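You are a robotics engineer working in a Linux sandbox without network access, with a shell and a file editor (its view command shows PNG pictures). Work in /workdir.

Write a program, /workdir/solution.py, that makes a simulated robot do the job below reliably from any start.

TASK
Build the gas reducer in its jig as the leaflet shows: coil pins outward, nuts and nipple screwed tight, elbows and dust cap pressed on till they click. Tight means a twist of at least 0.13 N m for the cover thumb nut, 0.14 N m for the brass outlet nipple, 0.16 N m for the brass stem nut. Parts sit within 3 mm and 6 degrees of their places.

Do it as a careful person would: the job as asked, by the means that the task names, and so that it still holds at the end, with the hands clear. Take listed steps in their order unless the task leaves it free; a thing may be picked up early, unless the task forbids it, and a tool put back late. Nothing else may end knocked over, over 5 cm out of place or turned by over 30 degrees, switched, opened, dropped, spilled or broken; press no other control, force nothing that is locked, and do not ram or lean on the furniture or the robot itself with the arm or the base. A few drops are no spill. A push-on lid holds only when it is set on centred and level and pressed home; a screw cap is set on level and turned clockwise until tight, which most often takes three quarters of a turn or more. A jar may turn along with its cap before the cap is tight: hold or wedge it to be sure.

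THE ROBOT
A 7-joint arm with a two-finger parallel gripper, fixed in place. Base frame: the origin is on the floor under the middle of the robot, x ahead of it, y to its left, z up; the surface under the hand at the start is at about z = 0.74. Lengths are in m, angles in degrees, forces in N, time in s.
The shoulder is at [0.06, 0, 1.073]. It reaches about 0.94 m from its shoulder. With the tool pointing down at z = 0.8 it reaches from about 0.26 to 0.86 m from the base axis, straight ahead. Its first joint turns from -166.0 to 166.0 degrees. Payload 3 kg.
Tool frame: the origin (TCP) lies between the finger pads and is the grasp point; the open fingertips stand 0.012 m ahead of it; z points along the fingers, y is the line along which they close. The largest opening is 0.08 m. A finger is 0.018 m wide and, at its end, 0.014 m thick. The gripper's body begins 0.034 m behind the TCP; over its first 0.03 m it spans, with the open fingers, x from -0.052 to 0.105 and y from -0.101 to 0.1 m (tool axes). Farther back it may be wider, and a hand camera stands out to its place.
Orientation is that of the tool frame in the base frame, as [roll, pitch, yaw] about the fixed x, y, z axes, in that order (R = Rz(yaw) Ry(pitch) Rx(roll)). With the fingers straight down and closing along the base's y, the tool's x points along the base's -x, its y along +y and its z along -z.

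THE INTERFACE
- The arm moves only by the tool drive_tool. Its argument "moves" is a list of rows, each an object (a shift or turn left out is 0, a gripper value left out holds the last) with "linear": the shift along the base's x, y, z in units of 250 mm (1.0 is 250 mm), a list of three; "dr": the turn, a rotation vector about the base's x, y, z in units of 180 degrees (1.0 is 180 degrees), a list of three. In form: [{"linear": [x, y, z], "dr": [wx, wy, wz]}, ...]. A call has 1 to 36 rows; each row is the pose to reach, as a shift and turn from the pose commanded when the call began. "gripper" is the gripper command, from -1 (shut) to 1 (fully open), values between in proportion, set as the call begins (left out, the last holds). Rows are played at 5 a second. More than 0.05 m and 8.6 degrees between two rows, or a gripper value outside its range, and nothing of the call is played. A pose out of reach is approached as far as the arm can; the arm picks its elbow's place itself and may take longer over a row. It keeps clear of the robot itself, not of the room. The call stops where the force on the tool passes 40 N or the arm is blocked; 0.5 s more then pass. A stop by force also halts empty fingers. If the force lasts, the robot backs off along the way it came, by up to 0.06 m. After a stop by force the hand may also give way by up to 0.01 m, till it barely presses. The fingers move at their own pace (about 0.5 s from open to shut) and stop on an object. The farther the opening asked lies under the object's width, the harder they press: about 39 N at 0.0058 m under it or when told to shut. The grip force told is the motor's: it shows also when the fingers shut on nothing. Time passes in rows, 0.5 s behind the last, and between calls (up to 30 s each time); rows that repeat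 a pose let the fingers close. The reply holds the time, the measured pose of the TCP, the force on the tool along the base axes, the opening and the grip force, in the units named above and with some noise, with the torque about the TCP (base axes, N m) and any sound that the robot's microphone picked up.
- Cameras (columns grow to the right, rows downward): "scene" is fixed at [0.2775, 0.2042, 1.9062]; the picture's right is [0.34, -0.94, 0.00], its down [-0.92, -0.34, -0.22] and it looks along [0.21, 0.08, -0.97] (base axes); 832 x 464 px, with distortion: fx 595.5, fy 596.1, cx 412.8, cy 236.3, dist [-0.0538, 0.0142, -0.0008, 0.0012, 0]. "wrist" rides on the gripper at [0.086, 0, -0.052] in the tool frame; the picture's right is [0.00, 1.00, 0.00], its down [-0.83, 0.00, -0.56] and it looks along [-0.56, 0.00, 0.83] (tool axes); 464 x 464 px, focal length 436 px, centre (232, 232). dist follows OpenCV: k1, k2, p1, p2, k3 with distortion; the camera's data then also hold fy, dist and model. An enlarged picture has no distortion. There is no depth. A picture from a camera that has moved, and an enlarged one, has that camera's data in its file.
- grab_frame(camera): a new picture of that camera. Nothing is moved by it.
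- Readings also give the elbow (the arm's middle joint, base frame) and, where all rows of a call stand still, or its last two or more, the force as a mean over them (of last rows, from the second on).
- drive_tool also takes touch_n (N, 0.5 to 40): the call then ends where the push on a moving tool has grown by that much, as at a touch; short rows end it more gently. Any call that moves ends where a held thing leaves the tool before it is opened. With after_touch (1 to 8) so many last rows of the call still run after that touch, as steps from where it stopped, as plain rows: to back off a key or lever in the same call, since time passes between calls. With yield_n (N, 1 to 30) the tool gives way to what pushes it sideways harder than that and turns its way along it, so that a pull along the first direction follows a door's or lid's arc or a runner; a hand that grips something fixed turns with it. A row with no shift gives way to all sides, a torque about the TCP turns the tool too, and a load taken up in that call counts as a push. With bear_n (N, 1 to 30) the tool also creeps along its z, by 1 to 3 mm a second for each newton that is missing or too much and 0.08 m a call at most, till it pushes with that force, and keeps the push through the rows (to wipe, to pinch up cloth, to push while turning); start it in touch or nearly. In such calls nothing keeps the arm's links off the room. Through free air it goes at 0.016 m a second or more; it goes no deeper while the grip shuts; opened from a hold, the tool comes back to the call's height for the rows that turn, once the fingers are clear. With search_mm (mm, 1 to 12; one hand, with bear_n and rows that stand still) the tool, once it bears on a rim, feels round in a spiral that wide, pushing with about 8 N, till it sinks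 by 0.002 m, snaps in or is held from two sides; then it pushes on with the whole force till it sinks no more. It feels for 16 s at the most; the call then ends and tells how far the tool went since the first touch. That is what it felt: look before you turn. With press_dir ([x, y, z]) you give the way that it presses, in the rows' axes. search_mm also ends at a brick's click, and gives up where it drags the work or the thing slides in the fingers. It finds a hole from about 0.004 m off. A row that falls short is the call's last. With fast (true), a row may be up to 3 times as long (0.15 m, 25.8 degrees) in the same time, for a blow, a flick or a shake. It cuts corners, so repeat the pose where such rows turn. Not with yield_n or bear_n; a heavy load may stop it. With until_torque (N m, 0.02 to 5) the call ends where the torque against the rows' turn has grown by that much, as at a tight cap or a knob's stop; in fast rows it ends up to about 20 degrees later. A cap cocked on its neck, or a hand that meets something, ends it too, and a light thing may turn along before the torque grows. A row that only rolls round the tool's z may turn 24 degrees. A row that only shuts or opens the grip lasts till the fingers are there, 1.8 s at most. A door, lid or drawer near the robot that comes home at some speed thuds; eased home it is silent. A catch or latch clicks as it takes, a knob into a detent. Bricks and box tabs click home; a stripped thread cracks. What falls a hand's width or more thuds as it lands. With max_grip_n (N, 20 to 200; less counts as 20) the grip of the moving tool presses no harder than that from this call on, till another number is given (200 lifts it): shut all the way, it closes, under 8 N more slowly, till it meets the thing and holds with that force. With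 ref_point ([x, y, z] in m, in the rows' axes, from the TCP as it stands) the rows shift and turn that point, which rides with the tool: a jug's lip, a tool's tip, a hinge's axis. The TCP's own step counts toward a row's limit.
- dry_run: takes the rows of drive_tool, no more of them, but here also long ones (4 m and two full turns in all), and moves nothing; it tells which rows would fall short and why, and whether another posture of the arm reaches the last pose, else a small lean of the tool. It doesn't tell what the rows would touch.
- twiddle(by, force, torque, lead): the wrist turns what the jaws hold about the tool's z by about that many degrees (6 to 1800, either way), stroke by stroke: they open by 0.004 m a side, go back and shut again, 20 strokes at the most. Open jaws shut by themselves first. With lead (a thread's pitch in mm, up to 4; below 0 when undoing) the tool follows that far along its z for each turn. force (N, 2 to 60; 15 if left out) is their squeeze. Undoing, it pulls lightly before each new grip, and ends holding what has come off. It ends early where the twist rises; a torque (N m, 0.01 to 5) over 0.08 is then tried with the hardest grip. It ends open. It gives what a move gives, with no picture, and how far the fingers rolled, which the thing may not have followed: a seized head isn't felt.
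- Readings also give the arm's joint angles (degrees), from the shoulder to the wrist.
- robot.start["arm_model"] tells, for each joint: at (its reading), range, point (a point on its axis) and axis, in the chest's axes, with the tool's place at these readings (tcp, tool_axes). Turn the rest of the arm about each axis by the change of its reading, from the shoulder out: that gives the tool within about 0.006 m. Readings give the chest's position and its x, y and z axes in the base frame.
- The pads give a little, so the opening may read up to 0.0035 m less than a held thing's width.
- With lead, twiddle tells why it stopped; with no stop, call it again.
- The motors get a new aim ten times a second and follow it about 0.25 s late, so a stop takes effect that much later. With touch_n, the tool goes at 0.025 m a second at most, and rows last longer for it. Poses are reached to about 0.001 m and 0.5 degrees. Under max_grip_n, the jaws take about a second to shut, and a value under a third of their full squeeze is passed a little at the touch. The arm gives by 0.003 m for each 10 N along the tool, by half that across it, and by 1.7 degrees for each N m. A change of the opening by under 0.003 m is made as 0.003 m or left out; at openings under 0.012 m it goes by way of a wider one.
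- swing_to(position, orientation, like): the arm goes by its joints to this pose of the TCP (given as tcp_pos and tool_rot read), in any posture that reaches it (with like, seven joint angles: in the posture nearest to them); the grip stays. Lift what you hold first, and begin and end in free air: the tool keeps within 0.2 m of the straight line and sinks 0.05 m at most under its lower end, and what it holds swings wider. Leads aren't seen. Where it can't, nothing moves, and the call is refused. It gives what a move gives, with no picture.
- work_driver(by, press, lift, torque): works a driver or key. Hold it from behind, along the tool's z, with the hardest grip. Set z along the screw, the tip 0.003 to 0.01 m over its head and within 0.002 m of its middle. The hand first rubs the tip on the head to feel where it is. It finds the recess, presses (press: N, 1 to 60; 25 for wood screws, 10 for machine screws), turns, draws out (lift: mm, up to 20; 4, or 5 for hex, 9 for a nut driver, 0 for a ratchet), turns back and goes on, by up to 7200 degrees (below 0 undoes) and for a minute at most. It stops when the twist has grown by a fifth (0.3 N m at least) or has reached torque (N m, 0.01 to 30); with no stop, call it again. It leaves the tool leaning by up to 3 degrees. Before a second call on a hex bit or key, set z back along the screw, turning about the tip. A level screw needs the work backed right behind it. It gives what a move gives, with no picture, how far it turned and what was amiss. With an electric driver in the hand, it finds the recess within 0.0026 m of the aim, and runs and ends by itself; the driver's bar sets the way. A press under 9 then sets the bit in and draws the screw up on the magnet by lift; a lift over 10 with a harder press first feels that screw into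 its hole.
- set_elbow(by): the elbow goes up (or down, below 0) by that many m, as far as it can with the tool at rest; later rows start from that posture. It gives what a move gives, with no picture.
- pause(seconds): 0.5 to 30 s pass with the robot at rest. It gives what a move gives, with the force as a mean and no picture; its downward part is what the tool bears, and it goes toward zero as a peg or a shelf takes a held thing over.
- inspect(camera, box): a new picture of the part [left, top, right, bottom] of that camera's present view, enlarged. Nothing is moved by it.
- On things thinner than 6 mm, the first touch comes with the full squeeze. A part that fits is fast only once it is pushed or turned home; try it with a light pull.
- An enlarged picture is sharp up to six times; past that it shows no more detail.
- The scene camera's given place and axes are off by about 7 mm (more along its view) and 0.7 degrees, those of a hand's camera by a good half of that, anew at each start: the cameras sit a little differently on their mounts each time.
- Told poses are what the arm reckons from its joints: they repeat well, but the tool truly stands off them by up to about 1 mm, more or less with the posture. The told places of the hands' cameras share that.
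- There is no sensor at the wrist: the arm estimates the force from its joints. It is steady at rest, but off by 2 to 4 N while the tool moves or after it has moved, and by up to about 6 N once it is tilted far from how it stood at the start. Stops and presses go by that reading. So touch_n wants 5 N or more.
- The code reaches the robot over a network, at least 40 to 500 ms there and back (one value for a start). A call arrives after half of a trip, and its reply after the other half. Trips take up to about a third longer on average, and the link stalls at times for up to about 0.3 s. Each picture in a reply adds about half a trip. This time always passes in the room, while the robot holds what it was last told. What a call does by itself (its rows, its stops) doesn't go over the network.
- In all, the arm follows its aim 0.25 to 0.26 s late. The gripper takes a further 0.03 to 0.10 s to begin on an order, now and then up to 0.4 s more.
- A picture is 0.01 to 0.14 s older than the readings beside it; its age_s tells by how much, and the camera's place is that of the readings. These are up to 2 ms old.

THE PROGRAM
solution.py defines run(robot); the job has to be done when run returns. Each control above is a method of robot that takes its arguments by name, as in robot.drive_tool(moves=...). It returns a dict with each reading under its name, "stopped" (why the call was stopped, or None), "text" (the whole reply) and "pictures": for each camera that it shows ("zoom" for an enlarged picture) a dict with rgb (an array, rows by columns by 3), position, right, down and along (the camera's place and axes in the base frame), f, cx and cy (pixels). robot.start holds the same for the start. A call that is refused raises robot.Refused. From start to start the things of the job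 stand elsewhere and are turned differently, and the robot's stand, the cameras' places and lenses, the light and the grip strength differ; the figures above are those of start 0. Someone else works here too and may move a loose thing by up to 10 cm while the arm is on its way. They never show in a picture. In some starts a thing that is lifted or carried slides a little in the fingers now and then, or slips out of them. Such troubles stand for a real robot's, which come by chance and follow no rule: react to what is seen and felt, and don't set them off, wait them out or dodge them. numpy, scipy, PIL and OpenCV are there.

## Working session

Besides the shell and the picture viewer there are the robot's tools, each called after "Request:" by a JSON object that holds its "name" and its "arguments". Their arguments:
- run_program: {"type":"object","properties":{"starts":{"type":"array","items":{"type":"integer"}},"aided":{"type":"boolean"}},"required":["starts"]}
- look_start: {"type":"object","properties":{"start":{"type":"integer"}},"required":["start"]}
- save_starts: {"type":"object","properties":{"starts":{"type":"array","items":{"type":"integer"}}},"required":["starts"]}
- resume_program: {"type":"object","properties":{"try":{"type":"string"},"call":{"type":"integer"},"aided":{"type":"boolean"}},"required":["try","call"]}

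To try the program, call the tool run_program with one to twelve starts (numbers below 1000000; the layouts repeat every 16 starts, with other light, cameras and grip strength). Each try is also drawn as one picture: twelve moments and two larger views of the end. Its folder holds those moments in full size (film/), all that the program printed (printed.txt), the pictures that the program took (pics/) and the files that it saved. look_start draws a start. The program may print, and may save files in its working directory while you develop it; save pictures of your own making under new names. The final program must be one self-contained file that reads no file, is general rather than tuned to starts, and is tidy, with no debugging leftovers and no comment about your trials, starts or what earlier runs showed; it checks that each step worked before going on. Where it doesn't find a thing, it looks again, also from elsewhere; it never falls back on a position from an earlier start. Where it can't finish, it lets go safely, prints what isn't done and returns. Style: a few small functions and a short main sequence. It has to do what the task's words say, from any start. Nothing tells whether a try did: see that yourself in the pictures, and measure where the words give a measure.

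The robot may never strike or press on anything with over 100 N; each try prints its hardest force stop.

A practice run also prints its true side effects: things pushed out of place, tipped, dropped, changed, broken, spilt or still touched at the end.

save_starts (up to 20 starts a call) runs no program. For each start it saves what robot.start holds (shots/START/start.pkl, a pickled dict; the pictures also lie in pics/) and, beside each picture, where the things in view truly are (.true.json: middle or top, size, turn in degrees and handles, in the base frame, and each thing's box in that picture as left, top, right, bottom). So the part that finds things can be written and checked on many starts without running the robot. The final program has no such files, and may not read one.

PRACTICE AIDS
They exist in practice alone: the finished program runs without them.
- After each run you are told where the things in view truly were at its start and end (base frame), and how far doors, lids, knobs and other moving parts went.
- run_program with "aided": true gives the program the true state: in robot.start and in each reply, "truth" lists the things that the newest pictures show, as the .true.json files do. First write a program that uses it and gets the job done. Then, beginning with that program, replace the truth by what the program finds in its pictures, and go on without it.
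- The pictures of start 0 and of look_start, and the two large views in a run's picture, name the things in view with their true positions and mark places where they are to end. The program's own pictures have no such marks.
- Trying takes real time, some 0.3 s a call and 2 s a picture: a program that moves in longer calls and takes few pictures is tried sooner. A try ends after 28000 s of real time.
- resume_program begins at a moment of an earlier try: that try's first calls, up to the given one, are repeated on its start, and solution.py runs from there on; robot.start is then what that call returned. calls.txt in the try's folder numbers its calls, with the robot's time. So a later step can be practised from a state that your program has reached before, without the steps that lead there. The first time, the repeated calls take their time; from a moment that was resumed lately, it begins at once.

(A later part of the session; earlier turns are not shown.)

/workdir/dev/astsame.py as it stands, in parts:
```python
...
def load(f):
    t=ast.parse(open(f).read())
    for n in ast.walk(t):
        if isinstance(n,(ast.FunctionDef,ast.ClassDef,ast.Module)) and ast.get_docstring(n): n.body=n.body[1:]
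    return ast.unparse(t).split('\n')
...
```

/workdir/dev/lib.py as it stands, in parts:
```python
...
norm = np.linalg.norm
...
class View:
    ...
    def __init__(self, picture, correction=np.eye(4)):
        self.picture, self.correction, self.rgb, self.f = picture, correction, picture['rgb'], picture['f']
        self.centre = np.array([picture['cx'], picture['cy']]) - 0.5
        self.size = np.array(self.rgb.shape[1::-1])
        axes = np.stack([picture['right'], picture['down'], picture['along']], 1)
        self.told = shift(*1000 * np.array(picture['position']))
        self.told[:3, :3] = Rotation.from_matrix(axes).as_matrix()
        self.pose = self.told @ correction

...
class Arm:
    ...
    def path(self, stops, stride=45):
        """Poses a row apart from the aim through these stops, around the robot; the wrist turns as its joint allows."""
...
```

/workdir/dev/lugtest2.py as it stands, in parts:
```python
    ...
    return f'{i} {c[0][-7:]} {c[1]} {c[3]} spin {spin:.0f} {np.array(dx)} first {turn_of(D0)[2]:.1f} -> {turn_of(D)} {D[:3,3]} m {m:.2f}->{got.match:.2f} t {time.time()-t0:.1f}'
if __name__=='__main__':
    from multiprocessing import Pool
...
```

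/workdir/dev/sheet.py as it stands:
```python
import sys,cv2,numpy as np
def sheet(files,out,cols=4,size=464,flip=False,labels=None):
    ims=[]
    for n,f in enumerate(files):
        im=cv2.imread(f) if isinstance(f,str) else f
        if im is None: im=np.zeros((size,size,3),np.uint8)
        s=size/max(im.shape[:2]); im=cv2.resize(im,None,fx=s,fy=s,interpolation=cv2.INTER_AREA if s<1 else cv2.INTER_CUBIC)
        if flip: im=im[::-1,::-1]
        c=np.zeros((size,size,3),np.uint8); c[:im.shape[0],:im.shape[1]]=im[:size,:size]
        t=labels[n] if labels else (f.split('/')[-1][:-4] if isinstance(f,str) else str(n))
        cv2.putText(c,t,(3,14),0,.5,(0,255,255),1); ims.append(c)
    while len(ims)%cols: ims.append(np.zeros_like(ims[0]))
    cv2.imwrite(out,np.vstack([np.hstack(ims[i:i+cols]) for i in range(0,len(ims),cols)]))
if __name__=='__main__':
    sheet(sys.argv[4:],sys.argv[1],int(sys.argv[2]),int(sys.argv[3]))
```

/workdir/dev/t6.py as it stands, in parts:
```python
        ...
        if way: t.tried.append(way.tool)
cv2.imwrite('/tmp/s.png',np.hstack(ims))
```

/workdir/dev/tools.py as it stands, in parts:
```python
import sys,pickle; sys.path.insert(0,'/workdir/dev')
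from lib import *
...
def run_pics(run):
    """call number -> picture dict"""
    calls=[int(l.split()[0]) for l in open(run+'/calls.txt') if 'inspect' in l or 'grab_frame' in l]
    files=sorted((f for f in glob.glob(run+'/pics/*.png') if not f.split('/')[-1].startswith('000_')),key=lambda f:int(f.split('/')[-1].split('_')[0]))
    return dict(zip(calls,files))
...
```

Request:
{"name": "run_program", "arguments": {"starts": [100,101,102,103,104,105,106,107,108,109]}}

```text
start 100: the program ran to its end; ended at 2308 s after 629 calls; force stops 0; side effects: none; picture: runs/026_start100/film.png
truly, at the start (base frame, m): brass valve seat middle [0.605, 0.474, 0.747], turned -42.0 degrees; narrow lever spring middle [0.828, 0.071, 0.749], turned -78.0 degrees; rocker lever middle [0.786, -0.071, 0.746], turned 32.0 degrees; lugged cover gasket middle [0.226, 0.47, 0.753], turned -39.0 degrees; main diaphragm middle [0.389, 0.634, 0.748], turned -18.0 degrees; wide cover spring middle [0.887, 0.234, 0.75], turned -123.0 degrees; domed cover middle [0.205, 0.751, 0.754], turned 108.0 degrees; copper outlet washer middle [0.666, 0.242, 0.77], turned -45.0 degrees; gauze inlet strainer middle [0.687, 0.136, 0.755], turned 124.0 degrees; blue reducer coil middle [0.738, 0.367, 0.76], turned -46.0 degrees; steel coil washer middle [0.704, 0.204, 0.77], turned -45.0 degrees; cover thumb nut middle [0.729, -0.134, 0.748], turned 37.0 degrees; cover thumb nut middle [0.74, 0.062, 0.748], turned -133.0 degrees; cover thumb nut middle [0.537, 0.169, 0.748], turned 14.0 degrees; cover thumb nut middle [0.723, -0.046, 0.748], turned -94.0 degrees; water elbow middle [0.678, 0.008, 0.75], turned 100.0 degrees
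truly, at the end (base frame, m): main diaphragm middle [0.529, 0.389, 0.805], turned -45.0 degrees; domed cover middle [0.529, 0.389, 0.813], turned 135.0 degrees; copper outlet washer middle [0.46, 0.32, 0.787], turned -46.0 degrees; blue reducer coil middle [0.453, 0.464, 0.806], turned -136.0 degrees; steel coil washer middle [0.457, 0.461, 0.826], turned -38.0 degrees; cover thumb nut middle [0.529, 0.314, 0.811], turned 22.0 degrees; cover thumb nut middle [0.529, 0.464, 0.811], turned -168.0 degrees; cover thumb nut middle [0.454, 0.389, 0.811], turned -19.0 degrees; cover thumb nut middle [0.604, 0.389, 0.811], turned -126.0 degrees; water elbow middle [0.419, 0.343, 0.793], turned -45.0 degrees; water elbow middle [0.484, 0.278, 0.793], turned -45.0 degrees; brass outlet nipple middle [0.46, 0.32, 0.807], turned 134.0 degrees; inlet dust cap middle [0.596, 0.322, 0.794], turned 109.0 degrees; brass stem nut middle [0.457, 0.461, 0.835], turned -84.0 degrees; bare reducer casting middle [0.508, 0.377, 0.79], turned -45.0 degrees; gasket rest middle [0.226, 0.47, 0.746], turned -41.0 degrees
Trying again, since the part slipped out of the fingers.
The gas reducer is built.

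start 101: the program ran to its end; ended at 2116 s after 595 calls; force stops 1, the hardest at 40 N; side effects: none; picture: runs/026_start101/film.png
truly, at the start (base frame, m): brass valve seat middle [0.797, 0.267, 0.749], turned 103.0 degrees; narrow lever spring middle [0.555, 0.499, 0.749], turned 112.0 degrees; rocker lever middle [0.441, 0.138, 0.746], turned 23.0 degrees; lugged cover gasket middle [0.187, 0.432, 0.753], turned -46.0 degrees; wide cover spring middle [0.722, 0.356, 0.75], turned 1.0 degrees; domed cover middle [0.16, 0.675, 0.754], turned 111.0 degrees; copper outlet washer middle [0.595, 0.242, 0.77], turned -45.0 degrees; gauze inlet strainer middle [0.711, 0.045, 0.755], turned -65.0 degrees; blue reducer coil middle [0.563, 0.039, 0.76], turned 67.0 degrees; steel coil washer middle [0.633, 0.204, 0.77], turned -45.0 degrees; cover thumb nut middle [0.617, 0.072, 0.748], turned -30.0 degrees; cover thumb nut middle [0.583, 0.134, 0.748], turned 170.0 degrees; cover thumb nut middle [0.326, 0.253, 0.748], turned 111.0 degrees; cover thumb nut middle [0.881, 0.193, 0.748], turned -165.0 degrees; water elbow middle [0.738, 0.257, 0.75], turned -38.0 degrees; water elbow middle [0.663, 0.396, 0.75], turned -25.0 degrees
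truly, at the end (base frame, m): lugged cover gasket middle [0.459, 0.387, 0.797], turned -45.0 degrees; main diaphragm middle [0.459, 0.387, 0.805], turned -45.0 degrees; domed cover middle [0.46, 0.388, 0.813], turned 135.0 degrees; copper outlet washer middle [0.39, 0.319, 0.787], turned -45.0 degrees; blue reducer coil middle [0.384, 0.464, 0.806], turned -135.0 degrees; steel coil washer middle [0.387, 0.46, 0.826], turned -60.0 degrees; cover thumb nut middle [0.535, 0.387, 0.811], turned -69.0 degrees; cover thumb nut middle [0.46, 0.463, 0.811], turned 110.0 degrees; cover thumb nut middle [0.46, 0.313, 0.811], turned 133.0 degrees; cover thumb nut middle [0.385, 0.388, 0.811], turned 156.0 degrees; water elbow middle [0.349, 0.343, 0.793], turned -45.0 degrees; water elbow middle [0.414, 0.277, 0.793], turned -45.0 degrees; brass outlet nipple middle [0.39, 0.319, 0.807], turned -104.0 degrees; inlet dust cap middle [0.526, 0.321, 0.794], turned 105.0 degrees; brass stem nut middle [0.388, 0.46, 0.835], turned -59.0 degrees; bare reducer casting middle [0.439, 0.376, 0.79], turned -45.0 degrees
The gas reducer is built.

start 102: the program ran to its end; ended at 2689 s after 679 calls; force stops 0; side effects: none; picture: runs/026_start102/film.png
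truly, at the start (base frame, m): brass valve seat middle [0.723, 0.033, 0.749], turned 48.0 degrees; narrow lever spring middle [0.305, 0.374, 0.749], turned 159.0 degrees; rocker lever middle [0.427, 0.185, 0.746], turned -38.0 degrees; lugged cover gasket middle [0.197, 0.53, 0.753], turned -25.0 degrees; main diaphragm middle [0.381, 0.633, 0.748], turned -62.0 degrees; wide cover spring middle [0.342, 0.335, 0.75], turned 35.0 degrees; domed cover middle [0.233, 0.777, 0.754], turned 44.0 degrees; copper outlet washer middle [0.631, 0.277, 0.77], turned -45.0 degrees; gauze inlet strainer middle [0.774, 0.054, 0.755], turned -10.0 degrees; blue reducer coil middle [0.649, 0.465, 0.76], turned -152.0 degrees; steel coil washer middle [0.668, 0.24, 0.77], turned -45.0 degrees; cover thumb nut middle [0.322, 0.296, 0.748], turned 100.0 degrees; cover thumb nut middle [0.504, 0.198, 0.748], turned 3.0 degrees; cover thumb nut middle [0.541, 0.221, 0.748], turned -165.0 degrees; cover thumb nut middle [0.4, 0.261, 0.748], turned 126.0 degrees; water elbow middle [0.581, 0.141, 0.75], turned 91.0 degrees
truly, at the end (base frame, m): lugged cover gasket middle [0.494, 0.423, 0.797], turned -45.0 degrees; main diaphragm middle [0.495, 0.424, 0.805], turned 45.0 degrees; domed cover middle [0.494, 0.424, 0.813], turned 45.0 degrees; copper outlet washer middle [0.426, 0.354, 0.787], turned -45.0 degrees; blue reducer coil middle [0.419, 0.499, 0.806], turned -135.0 degrees; steel coil washer middle [0.422, 0.496, 0.826], turned -46.0 degrees; cover thumb nut middle [0.42, 0.423, 0.811], turned 68.0 degrees; cover thumb nut middle [0.57, 0.424, 0.811], turned -26.0 degrees; cover thumb nut middle [0.495, 0.349, 0.811], turned 110.0 degrees; cover thumb nut middle [0.495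, 0.499, 0.811], turned 79.0 degrees; water elbow middle [0.384, 0.378, 0.793], turned -45.0 degrees; water elbow middle [0.449, 0.313, 0.793], turned -45.0 degrees; brass outlet nipple middle [0.425, 0.354, 0.807], turned -45.0 degrees; inlet dust cap middle [0.561, 0.357, 0.794], turned -10.0 degrees; brass stem nut middle [0.423, 0.496, 0.835], turned 19.0 degrees; bare reducer casting middle [0.473, 0.412, 0.79], turned -45.0 degrees
Trying again, since the narrow spring is not where it was.
Trying again, since the part slipped out of the fingers.
Trying again, since the part slipped out of the fingers.
Trying again, since the part slipped out of the fingers.
Trying again, since the coil does not go in.
The gas reducer is built.

start 103: the program ran to its end; ended at 2423 s after 691 calls; force stops 0; side effects: none; picture: runs/026_start103/film.png
truly, at the start (base frame, m): brass valve seat middle [0.442, -0.384, 0.749], turned 114.0 degrees; narrow lever spring middle [0.563, -0.344, 0.749], turned 103.0 degrees; rocker lever middle [0.727, 0.054, 0.746], turned 81.0 degrees; lugged cover gasket middle [0.474, 0.221, 0.753], turned -94.0 degrees; main diaphragm middle [0.675, 0.242, 0.748], turned -114.0 degrees; wide cover spring middle [0.451, -0.336, 0.75], turned 25.0 degrees; domed cover middle [0.583, 0.427, 0.754], turned 92.0 degrees; copper outlet washer middle [0.635, -0.188, 0.77], turned -92.0 degrees; gauze inlet strainer middle [0.362, -0.215, 0.755], turned -92.0 degrees; blue reducer coil middle [0.443, -0.267, 0.76], turned -131.0 degrees; steel coil washer middle [0.634, -0.241, 0.77], turned -92.0 degrees; cover thumb nut middle [0.505, -0.343, 0.748], turned -130.0 degrees; cover thumb nut middle [0.4, 0.005, 0.748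], turned -106.0 degrees; cover thumb nut middle [0.375, -0.063, 0.748], turned -33.0 degrees; cover thumb nut middle [0.596, -0.451, 0.748], turned 35.0 degrees; water elbow middle [0.713, -0.061, 0.75], turned -21.0 degrees
truly, at the end (base frame, m): lugged cover gasket middle [0.599, -0.001, 0.797], turned -91.0 degrees; main diaphragm middle [0.6, -0.001, 0.805], turned -90.0 degrees; domed cover middle [0.6, -0.001, 0.813], turned 89.0 degrees; copper outlet washer middle [0.501, 0.0, 0.787], turned -100.0 degrees; blue reducer coil middle [0.6, 0.106, 0.806], turned 180.0 degrees; steel coil washer middle [0.6, 0.101, 0.826], turned -91.0 degrees; cover thumb nut middle [0.547, 0.052, 0.811], turned -156.0 degrees; cover thumb nut middle [0.653, 0.051, 0.811], turned -160.0 degrees; cover thumb nut middle [0.652, -0.055, 0.811], turned -70.0 degrees; cover thumb nut middle [0.546, -0.054, 0.811], turned 8.0 degrees; water elbow middle [0.49, 0.046, 0.793], turned -90.0 degrees; water elbow middle [0.489, -0.046, 0.793], turned -91.0 degrees; brass outlet nipple middle [0.502, -0.001, 0.807], turned -149.0 degrees; inlet dust cap middle [0.599, -0.095, 0.794], turned -11.0 degrees; brass stem nut middle [0.601, 0.101, 0.835], turned 9.0 degrees; bare reducer casting middle [0.576, 0.005, 0.79], turned -90.0 degrees
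Trying again, since the nipple is not where it was.
Trying again, since the part slipped out of the fingers.
Trying again, since the part slipped out of the fingers.
Trying again, since the part slipped out of the fingers.
Trying again, since the part slipped out of the fingers.
The gas reducer is built.

start 104: the program ran to its end; ended at 2091 s after 588 calls; force stops 1, the hardest at 40 N; side effects: none; picture: runs/026_start104/film.png
truly, at the start (base frame, m): brass valve seat middle [0.749, 0.295, 0.749], turned -33.0 degrees; narrow lever spring middle [0.666, 0.387, 0.749], turned 121.0 degrees; rocker lever middle [0.697, -0.179, 0.746], turned 138.0 degrees; lugged cover gasket middle [0.265, 0.398, 0.753], turned -36.0 degrees; main diaphragm middle [0.408, 0.526, 0.748], turned 130.0 degrees; wide cover spring middle [0.593, 0.055, 0.75], turned 159.0 degrees; domed cover middle [0.19, 0.64, 0.754], turned -6.0 degrees; copper outlet washer middle [0.666, 0.171, 0.77], turned -45.0 degrees; gauze inlet strainer middle [0.535, 0.02, 0.755], turned -10.0 degrees; blue reducer coil middle [0.309, 0.265, 0.76], turned 80.0 degrees; steel coil washer middle [0.704, 0.134, 0.77], turned -45.0 degrees; cover thumb nut middle [0.512, 0.106, 0.748], turned 36.0 degrees; cover thumb nut middle [0.805, 0.285, 0.748], turned -174.0 degrees; cover thumb nut middle [0.79, 0.234, 0.748], turned -19.0 degrees; cover thumb nut middle [0.898, 0.049, 0.748], turned -51.0 degrees; water elbow middle [0.452, 0.136, 0.75], turned 42.0 degrees
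truly, at the end (base frame, m): lugged cover gasket middle [0.529, 0.318, 0.797], turned -45.0 degrees; main diaphragm middle [0.53, 0.318, 0.805], turned 135.0 degrees; domed cover middle [0.53, 0.318, 0.813], turned -45.0 degrees; copper outlet washer middle [0.462, 0.248, 0.787], turned -44.0 degrees; blue reducer coil middle [0.454, 0.394, 0.806], turned -134.0 degrees; steel coil washer middle [0.458, 0.39, 0.826], turned -44.0 degrees; cover thumb nut middle [0.531, 0.243, 0.811], turned 28.0 degrees; cover thumb nut middle [0.455, 0.318, 0.811], turned -149.0 degrees; cover thumb nut middle [0.605, 0.319, 0.811], turned -40.0 degrees; cover thumb nut middle [0.53, 0.393, 0.811], turned -103.0 degrees; water elbow middle [0.42, 0.272, 0.793], turned -44.0 degrees; water elbow middle [0.485, 0.207, 0.793], turned -43.0 degrees; brass outlet nipple middle [0.461, 0.249, 0.807], turned -104.0 degrees; inlet dust cap middle [0.597, 0.252, 0.794], turned -149.0 degrees; brass stem nut middle [0.458, 0.39, 0.835], turned 146.0 degrees; bare reducer casting middle [0.509, 0.306, 0.79], turned -45.0 degrees
Trying again, since the wide spring is not where it was.
The gas reducer is built.

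start 105: the program ran to its end; ended at 2346 s after 595 calls; force stops 0; side effects: none; picture: runs/026_start105/film.png
truly, at the start (base frame, m): brass valve seat middle [0.557, 0.447, 0.749], turned -145.0 degrees; narrow lever spring middle [0.63, 0.075, 0.749], turned -31.0 degrees; rocker lever middle [0.799, 0.151, 0.746], turned -15.0 degrees; lugged cover gasket middle [0.162, 0.5, 0.753], turned -45.0 degrees; main diaphragm middle [0.294, 0.609, 0.748], turned -57.0 degrees; wide cover spring middle [0.735, 0.022, 0.75], turned -95.0 degrees; domed cover middle [0.068, 0.639, 0.754], turned 135.0 degrees; copper outlet washer middle [0.605, 0.306, 0.77], turned -46.0 degrees; gauze inlet strainer middle [0.493, 0.195, 0.755], turned -125.0 degrees; blue reducer coil middle [0.307, 0.25, 0.76], turned 113.0 degrees; steel coil washer middle [0.642, 0.268, 0.77], turned -46.0 degrees; cover thumb nut middle [0.611, -0.062, 0.748], turned -66.0 degrees; cover thumb nut middle [0.48, 0.243, 0.748], turned -21.0 degrees; cover thumb nut middle [0.504, -0.005, 0.748], turned -124.0 degrees; cover thumb nut middle [0.546, 0.072, 0.748], turned -161.0 degrees; water elbow middle [0.503, 0.304, 0.751], turned 17.0 degrees
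truly, at the end (base frame, m): lugged cover gasket middle [0.425, 0.423, 0.797], turned -45.0 degrees; main diaphragm middle [0.425, 0.423, 0.805], turned -45.0 degrees; domed cover middle [0.425, 0.423, 0.813], turned 135.0 degrees; copper outlet washer middle [0.355, 0.354, 0.787], turned -46.0 degrees; blue reducer coil middle [0.349, 0.5, 0.806], turned -135.0 degrees; steel coil washer middle [0.353, 0.496, 0.826], turned -46.0 degrees; cover thumb nut middle [0.424, 0.348, 0.811], turned -85.0 degrees; cover thumb nut middle [0.35, 0.423, 0.811], turned -63.0 degrees; cover thumb nut middle [0.5, 0.423, 0.811], turned -159.0 degrees; cover thumb nut middle [0.425, 0.498, 0.811], turned 142.0 degrees; water elbow middle [0.379, 0.313, 0.793], turned -45.0 degrees; water elbow middle [0.314, 0.378, 0.793], turned -45.0 degrees; brass outlet nipple middle [0.355, 0.354, 0.807], turned -45.0 degrees; inlet dust cap middle [0.491, 0.356, 0.794], turned -13.0 degrees; brass stem nut middle [0.353, 0.495, 0.835], turned -159.0 degrees; bare reducer casting middle [0.403, 0.411, 0.79], turned -45.0 degrees
Trying again, since the part slipped out of the fingers.
The gas reducer is built.

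start 106: the program ran to its end; ended at 2644 s after 647 calls; force stops 0; side effects: none; picture: runs/026_start106/film.png
truly, at the start (base frame, m): brass valve seat middle [0.747, 0.151, 0.749], turned 24.0 degrees; narrow lever spring middle [0.716, 0.359, 0.749], turned 119.0 degrees; rocker lever middle [0.492, 0.3, 0.746], turned 140.0 degrees; lugged cover gasket middle [0.158, 0.568, 0.753], turned -39.0 degrees; main diaphragm middle [0.276, 0.725, 0.748], turned -48.0 degrees; wide cover spring middle [0.335, 0.346, 0.75], turned 41.0 degrees; domed cover middle [0.152, 0.823, 0.754], turned 47.0 degrees; copper outlet washer middle [0.558, 0.321, 0.77], turned -42.0 degrees; gauze inlet strainer middle [0.56, 0.199, 0.755], turned -41.0 degrees; blue reducer coil middle [0.277, 0.326, 0.76], turned -156.0 degrees; steel coil washer middle [0.598, 0.285, 0.77], turned -42.0 degrees; cover thumb nut middle [0.539, 0.105, 0.748], turned 20.0 degrees; cover thumb nut middle [0.571, 0.496, 0.748], turned -86.0 degrees; cover thumb nut middle [0.618, 0.446, 0.748], turned 120.0 degrees; cover thumb nut middle [0.507, 0.205, 0.748], turned 17.0 degrees; water elbow middle [0.797, 0.249, 0.75], turned 146.0 degrees
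truly, at the end (base frame, m): main diaphragm middle [0.423, 0.494, 0.805], turned -45.0 degrees; domed cover middle [0.424, 0.495, 0.813], turned 45.0 degrees; blue reducer coil middle [0.348, 0.571, 0.806], turned -135.0 degrees; steel coil washer middle [0.353, 0.567, 0.826], turned -45.0 degrees; cover thumb nut middle [0.424, 0.569, 0.811], turned -31.0 degrees; cover thumb nut middle [0.424, 0.419, 0.811], turned -83.0 degrees; cover thumb nut middle [0.499, 0.494, 0.811], turned -15.0 degrees; inlet dust cap middle [0.49, 0.428, 0.794], turned -49.0 degrees; brass stem nut middle [0.352, 0.567, 0.835], turned 171.0 degrees; bare reducer casting middle [0.403, 0.482, 0.79], turned -45.0 degrees; gasket rest middle [0.158, 0.568, 0.746], turned -41.0 degrees; leaflet middle [0.633, 0.642, 0.873], turned -40.0 degrees
Trying again, since the cover does not lie in the fingers as it should.
Trying again, since the part slipped out of the fingers.
The gas reducer is built.

start 107: the program ran to its end; ended at 2212 s after 570 calls; force stops 0; side effects: none; picture: runs/026_start107/film.png
truly, at the start (base frame, m): brass valve seat middle [0.491, 0.229, 0.749], turned 5.0 degrees; narrow lever spring middle [0.85, 0.178, 0.749], turned -31.0 degrees; rocker lever middle [0.579, 0.016, 0.746], turned -26.0 degrees; lugged cover gasket middle [0.179, 0.439, 0.753], turned -44.0 degrees; main diaphragm middle [0.244, 0.685, 0.748], turned 152.0 degrees; wide cover spring middle [0.525, 0.252, 0.75], turned 140.0 degrees; domed cover middle [0.05, 0.549, 0.754], turned 148.0 degrees; copper outlet washer middle [0.56, 0.207, 0.77], turned -45.0 degrees; gauze inlet strainer middle [0.342, 0.155, 0.755], turned 162.0 degrees; blue reducer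 coil middle [0.274, 0.214, 0.76], turned -71.0 degrees; steel coil washer middle [0.597, 0.169, 0.77], turned -45.0 degrees; cover thumb nut middle [0.492, 0.041, 0.748], turned -2.0 degrees; cover thumb nut middle [0.813, 0.113, 0.748], turned 136.0 degrees; cover thumb nut middle [0.72, 0.052, 0.748], turned -149.0 degrees; cover thumb nut middle [0.373, 0.181, 0.748], turned -65.0 degrees; water elbow middle [0.762, 0.218, 0.75], turned 38.0 degrees
truly, at the end (base frame, m): lugged cover gasket middle [0.425, 0.353, 0.797], turned -45.0 degrees; main diaphragm middle [0.425, 0.352, 0.805], turned 135.0 degrees; domed cover middle [0.425, 0.353, 0.813], turned 135.0 degrees; blue reducer coil middle [0.348, 0.429, 0.806], turned -135.0 degrees; steel coil washer middle [0.352, 0.426, 0.826], turned -45.0 degrees; cover thumb nut middle [0.424, 0.278, 0.811], turned -28.0 degrees; cover thumb nut middle [0.499, 0.352, 0.811], turned 108.0 degrees; cover thumb nut middle [0.425, 0.428, 0.811], turned 170.0 degrees; cover thumb nut middle [0.349, 0.353, 0.811], turned -98.0 degrees; water elbow middle [0.378, 0.242, 0.793], turned -46.0 degrees; water elbow middle [0.314, 0.308, 0.793], turned -45.0 degrees; brass outlet nipple middle [0.355, 0.284, 0.807], turned -44.0 degrees; inlet dust cap middle [0.491, 0.286, 0.794], turned 54.0 degrees; brass stem nut middle [0.353, 0.425, 0.835], turned -174.0 degrees; bare reducer casting middle [0.403, 0.341, 0.79], turned -45.0 degrees; gasket rest middle [0.179, 0.439, 0.746], turned -46.0 degrees
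The gas reducer is built.

start 108: the program ran to its end; ended at 2452 s after 630 calls; force stops 0; side effects: none; picture: runs/026_start108/film.png
truly, at the start (base frame, m): brass valve seat middle [0.677, 0.047, 0.749], turned -173.0 degrees; narrow lever spring middle [0.433, 0.122, 0.749], turned -107.0 degrees; rocker lever middle [0.322, 0.227, 0.746], turned 79.0 degrees; lugged cover gasket middle [0.207, 0.451, 0.753], turned -57.0 degrees; main diaphragm middle [0.372, 0.555, 0.748], turned -62.0 degrees; wide cover spring middle [0.494, 0.14, 0.75], turned -151.0 degrees; domed cover middle [0.075, 0.618, 0.754], turned -51.0 degrees; copper outlet washer middle [0.637, 0.22, 0.77], turned -42.0 degrees; gauze inlet strainer middle [0.817, 0.298, 0.755], turned -143.0 degrees; blue reducer coil middle [0.281, 0.301, 0.76], turned 3.0 degrees; steel coil washer middle [0.676, 0.184, 0.77], turned -42.0 degrees; cover thumb nut middle [0.562, 0.447, 0.748], turned -58.0 degrees; cover thumb nut middle [0.873, 0.241, 0.748], turned -84.0 degrees; cover thumb nut middle [0.482, 0.091, 0.748], turned 41.0 degrees; cover thumb nut middle [0.833, 0.093, 0.748], turned 136.0 degrees; water elbow middle [0.6, 0.004, 0.75], turned -169.0 degrees
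truly, at the end (base frame, m): lugged cover gasket middle [0.495, 0.352, 0.797], turned -45.0 degrees; main diaphragm middle [0.495, 0.353, 0.805], turned -45.0 degrees; domed cover middle [0.495, 0.353, 0.813], turned -45.0 degrees; blue reducer coil middle [0.419, 0.429, 0.806], turned -135.0 degrees; steel coil washer middle [0.423, 0.425, 0.826], turned -46.0 degrees; cover thumb nut middle [0.495, 0.278, 0.811], turned -74.0 degrees; cover thumb nut middle [0.42, 0.353, 0.811], turned -92.0 degrees; cover thumb nut middle [0.495, 0.428, 0.811], turned -2.0 degrees; cover thumb nut middle [0.57, 0.353, 0.811], turned 95.0 degrees; water elbow middle [0.384, 0.307, 0.793], turned -45.0 degrees; water elbow middle [0.45, 0.242, 0.793], turned -45.0 degrees; brass outlet nipple middle [0.426, 0.283, 0.807], turned -103.0 degrees; inlet dust cap middle [0.562, 0.286, 0.794], turned 16.0 degrees; brass stem nut middle [0.423, 0.425, 0.835], turned 89.0 degrees; bare reducer casting middle [0.474, 0.341, 0.79], turned -45.0 degrees; gasket rest middle [0.206, 0.451, 0.746], turned -59.0 degrees
Trying again, since the part slipped out of the fingers.
The gas reducer is built.

start 109: the program ran to its end; ended at 2788 s after 684 calls; force stops 1, the hardest at 49 N; side effects: none; picture: runs/026_start109/film.png
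truly, at the start (base frame, m): brass valve seat middle [0.61, 0.446, 0.749], turned -134.0 degrees; narrow lever spring middle [0.666, -0.013, 0.749], turned -82.0 degrees; rocker lever middle [0.307, 0.316, 0.746], turned -41.0 degrees; lugged cover gasket middle [0.226, 0.503, 0.753], turned -49.0 degrees; main diaphragm middle [0.371, 0.622, 0.748], turned -58.0 degrees; wide cover spring middle [0.619, 0.0, 0.75], turned 8.0 degrees; domed cover middle [0.162, 0.696, 0.754], turned 25.0 degrees; copper outlet washer middle [0.631, 0.277, 0.77], turned -45.0 degrees; gauze inlet strainer middle [0.654, 0.177, 0.755], turned 92.0 degrees; blue reducer coil middle [0.421, 0.231, 0.76], turned 109.0 degrees; steel coil washer middle [0.668, 0.24, 0.77], turned -45.0 degrees; cover thumb nut middle [0.678, 0.143, 0.748], turned 22.0 degrees; cover thumb nut middle [0.59, 0.321, 0.748], turned -152.0 degrees; cover thumb nut middle [0.566, 0.265, 0.748], turned 143.0 degrees; cover thumb nut middle [0.739, 0.003, 0.748], turned -124.0 degrees; water elbow middle [0.603, 0.071, 0.75], turned -89.0 degrees
truly, at the end (base frame, m): main diaphragm middle [0.495, 0.425, 0.805], turned -45.0 degrees; domed cover middle [0.495, 0.425, 0.813], turned 46.0 degrees; copper outlet washer middle [0.426, 0.355, 0.787], turned -46.0 degrees; blue reducer coil middle [0.419, 0.5, 0.806], turned -135.0 degrees; steel coil washer middle [0.423, 0.495, 0.826], turned -144.0 degrees; cover thumb nut middle [0.57, 0.425, 0.811], turned 8.0 degrees; cover thumb nut middle [0.42, 0.424, 0.811], turned 176.0 degrees; cover thumb nut middle [0.495, 0.499, 0.811], turned 89.0 degrees; cover thumb nut middle [0.495, 0.349, 0.811], turned -146.0 degrees; water elbow middle [0.385, 0.378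, 0.793], turned -45.0 degrees; water elbow middle [0.45, 0.314, 0.793], turned -45.0 degrees; brass outlet nipple middle [0.426, 0.355, 0.807], turned -103.0 degrees; inlet dust cap middle [0.562, 0.358, 0.794], turned 28.0 degrees; brass stem nut middle [0.422, 0.496, 0.835], turned 37.0 degrees; bare reducer casting middle [0.474, 0.412, 0.79], turned -45.0 degrees; gasket rest middle [0.226, 0.503, 0.746], turned -51.0 degrees
Trying again, since the gasket does not sit as it should.
Trying again, since the arm was stopped: stopped in row 3: the force on the tool passed its limit at 49 N (the readings are from after the stop); the commanded pose is now the measured one.
Trying again, since the elbow is not where it was.
The gas reducer is built.
```

```bash
cd /workdir; ls runs/026_start106 runs/026_start106/film; cmp solution.py /tmp/solution_026.py && echo same
```

```text
runs/026_start106:
calls.txt
film
film.png
pics
printed.txt
solution.py

runs/026_start106/film:
00_0s.png
01_37s.png
02_138s.png
03_210s.png
04_299s.png
05_465s.png
06_701s.png
07_1230s.png
08_1502s.png
09_1780s.png
10_2248s.png
11_2644s.png
same
```

View /workdir/runs/026_start106/film.png

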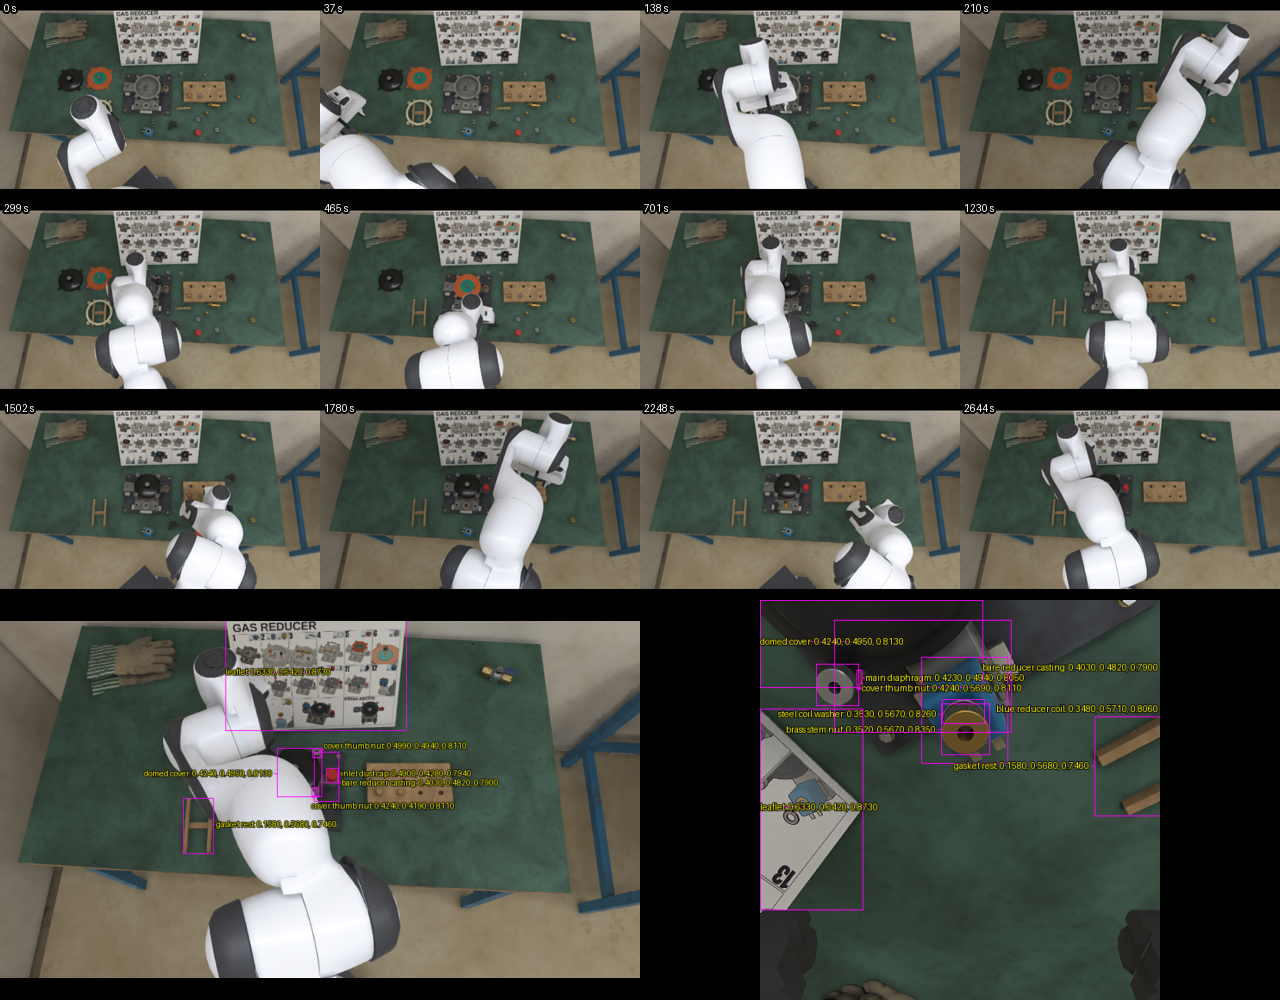

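View /workdir/runs/026_start109/film.png

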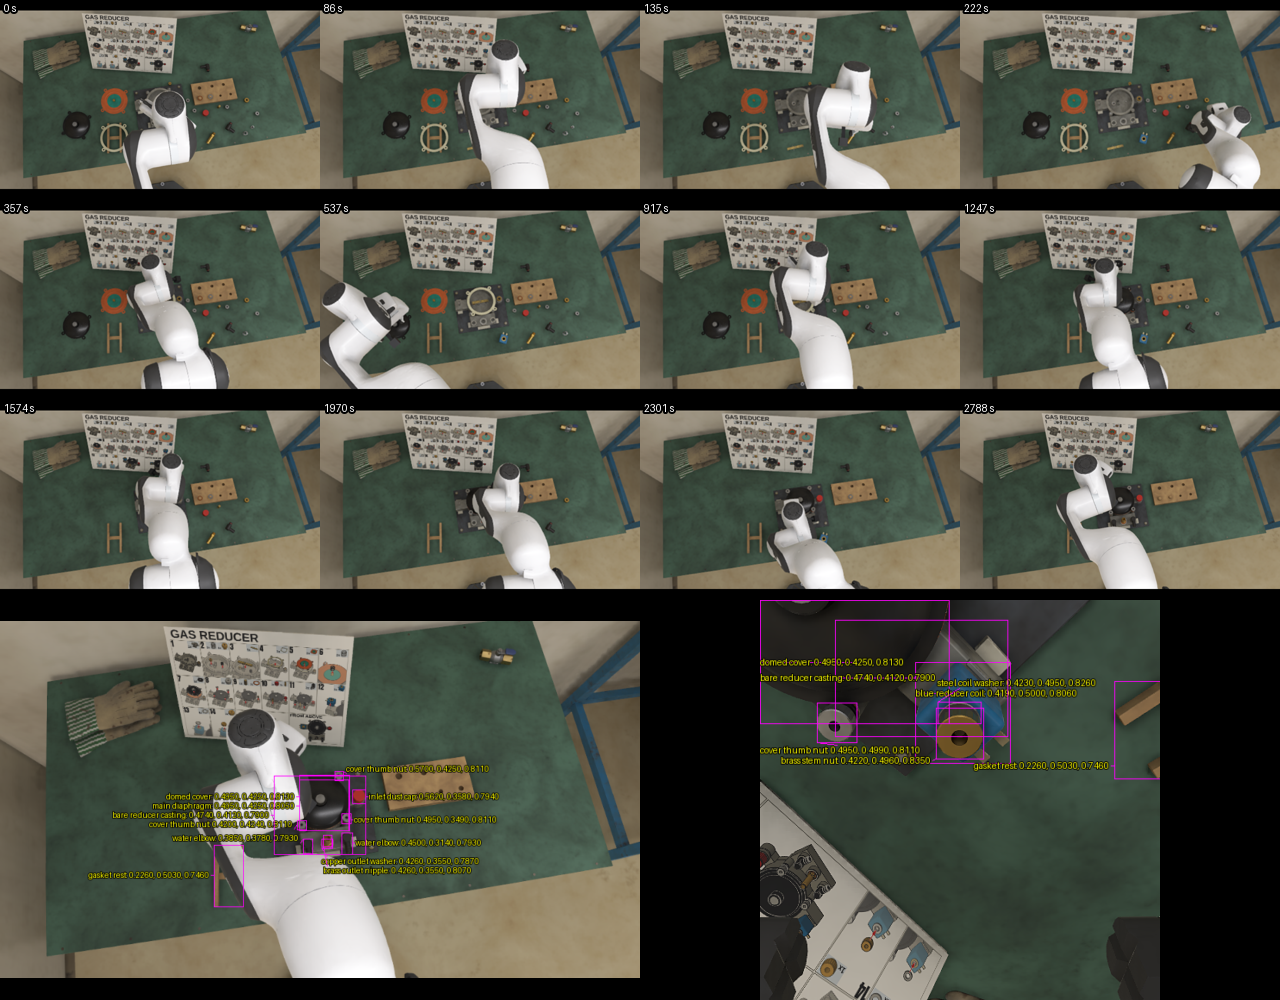

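```bash
cd /workdir && cat > dev/jigviews.py <<'E'
import sys; sys.path.insert(0,'/workdir/dev')
from tools import *
def jigviews(run):
    P=run_pics(run); T={int(l.split()[0]):float(l.split()[1]) for l in open(run+'/calls.txt') if l[0].isdigit()}
    W=[(c,f,json.load(open(f[:-4]+'.json'))) for c,f in P.items() if 'wrist' in f]
    last=W[-1][2]
    return [(T[c],f) for c,f,j in W if norm(np.subtract(j['position'],last['position']))<.012 and np.dot(j['along'],last['along'])>.995]
def tile(f,text,size=464,crop=None):
    im=np.clip(cv2.imread(f)*1.35,0,255).astype(np.uint8)
    if crop: im=im[crop[1]:crop[3],crop[0]:crop[2]]
    im=cv2.resize(im,(size,size),interpolation=cv2.INTER_CUBIC); cv2.putText(im,text,(3,16),0,.55,(0,255,255),2); return im
def grid(ims,cols):
    ims=ims+[0*ims[0]]*(-len(ims)%cols); return np.vstack([np.hstack(ims[i:i+cols]) for i in range(0,len(ims),cols)])
if __name__=='__main__':
    ims=[]
    for r in sys.argv[1:]:
        V=jigviews(r); print(r,len(V),[round(t) for t,f in V]); ims.append(tile(V[-1][1],r[-3:]+' end',390,(30,0,434,404)))
    cv2.imwrite('/tmp/s.png',grid(ims,5))
E
python3 dev/jigviews.py runs/026*
```

```text
runs/026_start100 22 [204, 237, 351, 394, 435, 479, 556, 599, 792, 981, 1165, 1397, 1431, 1460, 1496, 1733, 1846, 1926, 2030, 2085, 2130, 2297]
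runs/026_start101 21 [211, 236, 272, 306, 340, 383, 423, 462, 667, 872, 1057, 1282, 1314, 1341, 1374, 1599, 1715, 1834, 1885, 1928, 2106]
runs/026_start102 27 [206, 227, 265, 302, 336, 384, 440, 590, 633, 678, 712, 751, 985, 1222, 1400, 1601, 1639, 1670, 1707, 1958, 2034, 2152, 2214, 2356, 2452, 2499, 2678]
runs/026_start103 26 [216, 244, 278, 351, 392, 435, 475, 514, 713, 922, 1104, 1290, 1324, 1358, 1395, 1469, 1648, 1692, 1792, 1827, 2015, 2124, 2169, 2213, 2249, 2412]
runs/026_start104 22 [204, 236, 266, 306, 339, 378, 413, 440, 479, 717, 911, 1105, 1303, 1336, 1369, 1403, 1586, 1695, 1812, 1864, 1908, 2082]
runs/026_start105 22 [228, 260, 296, 336, 393, 442, 490, 538, 765, 982, 1020, 1205, 1415, 1452, 1486, 1524, 1798, 1882, 2059, 2118, 2165, 2336]
runs/026_start106 24 [236, 269, 308, 354, 395, 441, 486, 552, 592, 815, 1060, 1268, 1483, 1521, 1557, 1599, 1813, 1882, 2096, 2210, 2330, 2382, 2432, 2633]
runs/026_start107 21 [235, 271, 306, 342, 379, 425, 470, 518, 724, 920, 1102, 1320, 1354, 1385, 1426, 1664, 1783, 1912, 1970, 2020, 2201]
runs/026_start108 23 [244, 273, 307, 346, 386, 466, 678, 713, 756, 800, 1020, 1209, 1415, 1621, 1661, 1692, 1731, 1919, 2052, 2180, 2231, 2274, 2443]
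runs/026_start109 27 [209, 240, 273, 306, 366, 547, 728, 822, 955, 961, 1006, 1048, 1086, 1296, 1487, 1681, 1861, 1896, 1927, 1963, 2193, 2307, 2349, 2505, 2563, 2607, 2779]
```

View /tmp/s.png

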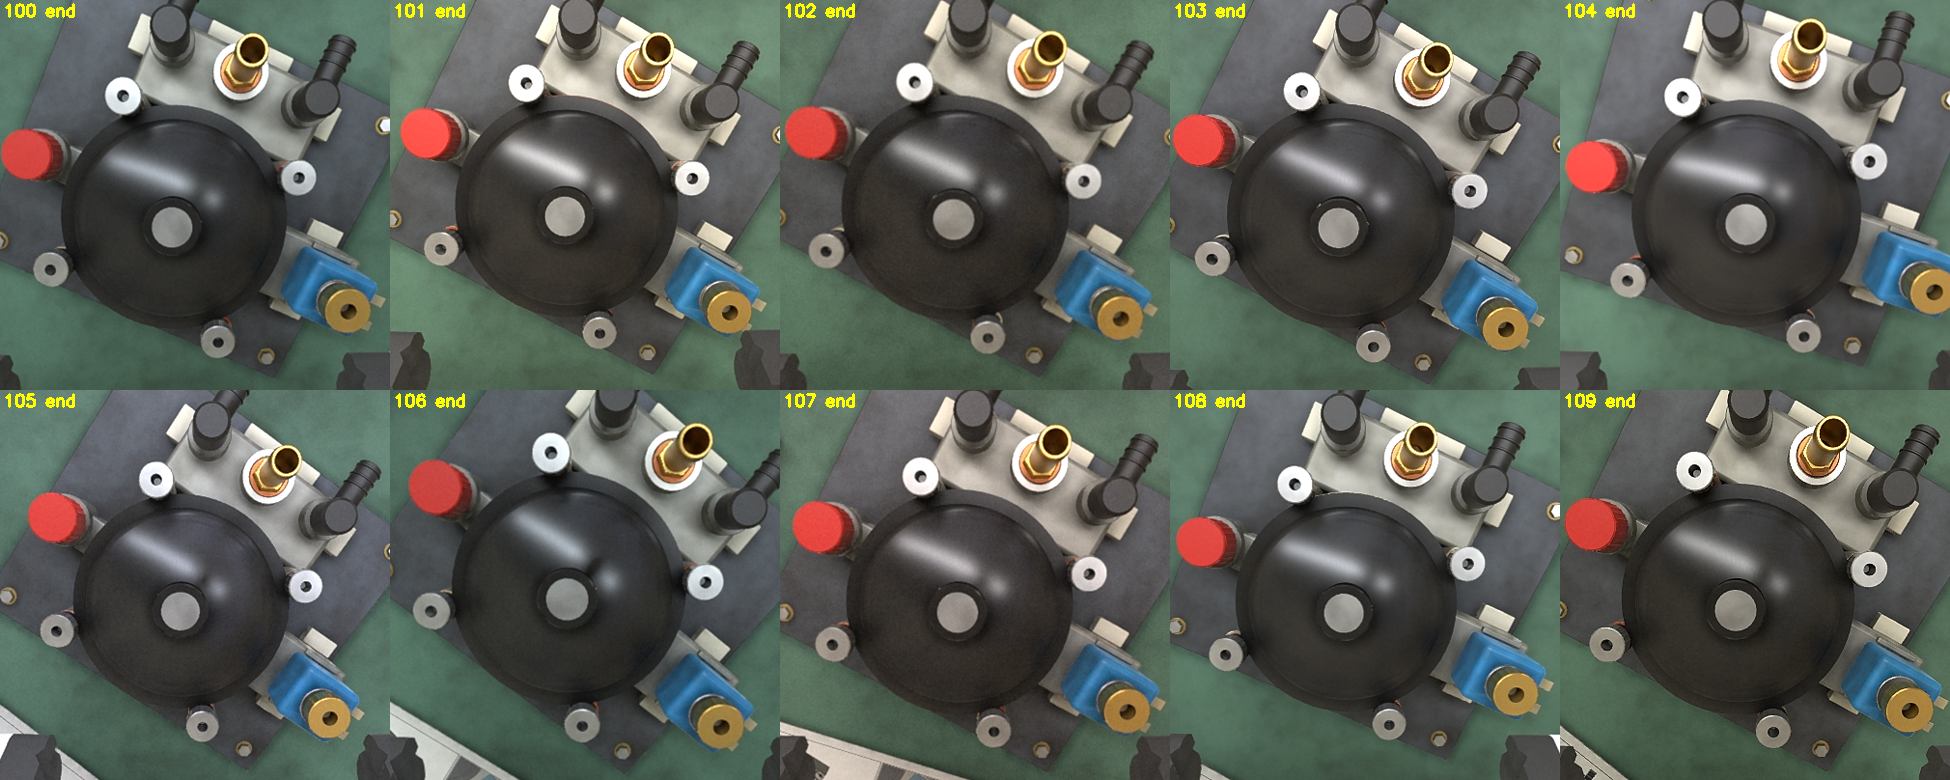

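```bash
cd /workdir && cat > dev/inside.py <<'E'
import sys; sys.path.insert(0,'/workdir/dev')
from jigviews import *
def kind(f):
    im=cv2.imread(f).astype(float)+6; c=im[150:330,120:290]; r=np.log(c[...,2]/c[...,1])
    orange=(r>.6).mean(); L=im[:,:110]; red=((np.log(L[...,2]/L[...,1])>.8)&(np.log(L[...,0]/L[...,1])>-.15)).sum()
    return orange,red
A,B,C=[],[],[]
for r in sys.argv[1:]:
    V=jigviews(r); K=[kind(f) for t,f in V]; D=[i for i,k in enumerate(K) if k[0]>.2]; cap=next(i for i,k in enumerate(K) if k[1]>600 and i>D[-1])
    print(r,D,cap)
    A.append(tile(V[D[0]-1][1],r[-3:]+' before diaphragm',390,(60,85,360,385))); B.append(tile(V[D[-1]][1],r[-3:]+' before cover',390,(60,85,360,385))); C.append(tile(V[cap-1][1],r[-3:]+' before cap',390,(0,0,360,360)))
cv2.imwrite('/tmp/s.png',grid(A,5)); cv2.imwrite('/tmp/s2.png',grid(B+C,5))
E
python3 dev/inside.py runs/026*
```

```text
runs/026_start100 [5, 6] 14
runs/026_start101 [5, 6] 14
runs/026_start102 [8, 9, 10] 18
runs/026_start103 [5, 6] 14
runs/026_start104 [5, 6, 7] 15
runs/026_start105 [5, 6] 15
runs/026_start106 [5, 6, 7] 15
runs/026_start107 [5, 6] 14
runs/026_start108 [7, 8] 16
runs/026_start109 [10, 11] 19
```

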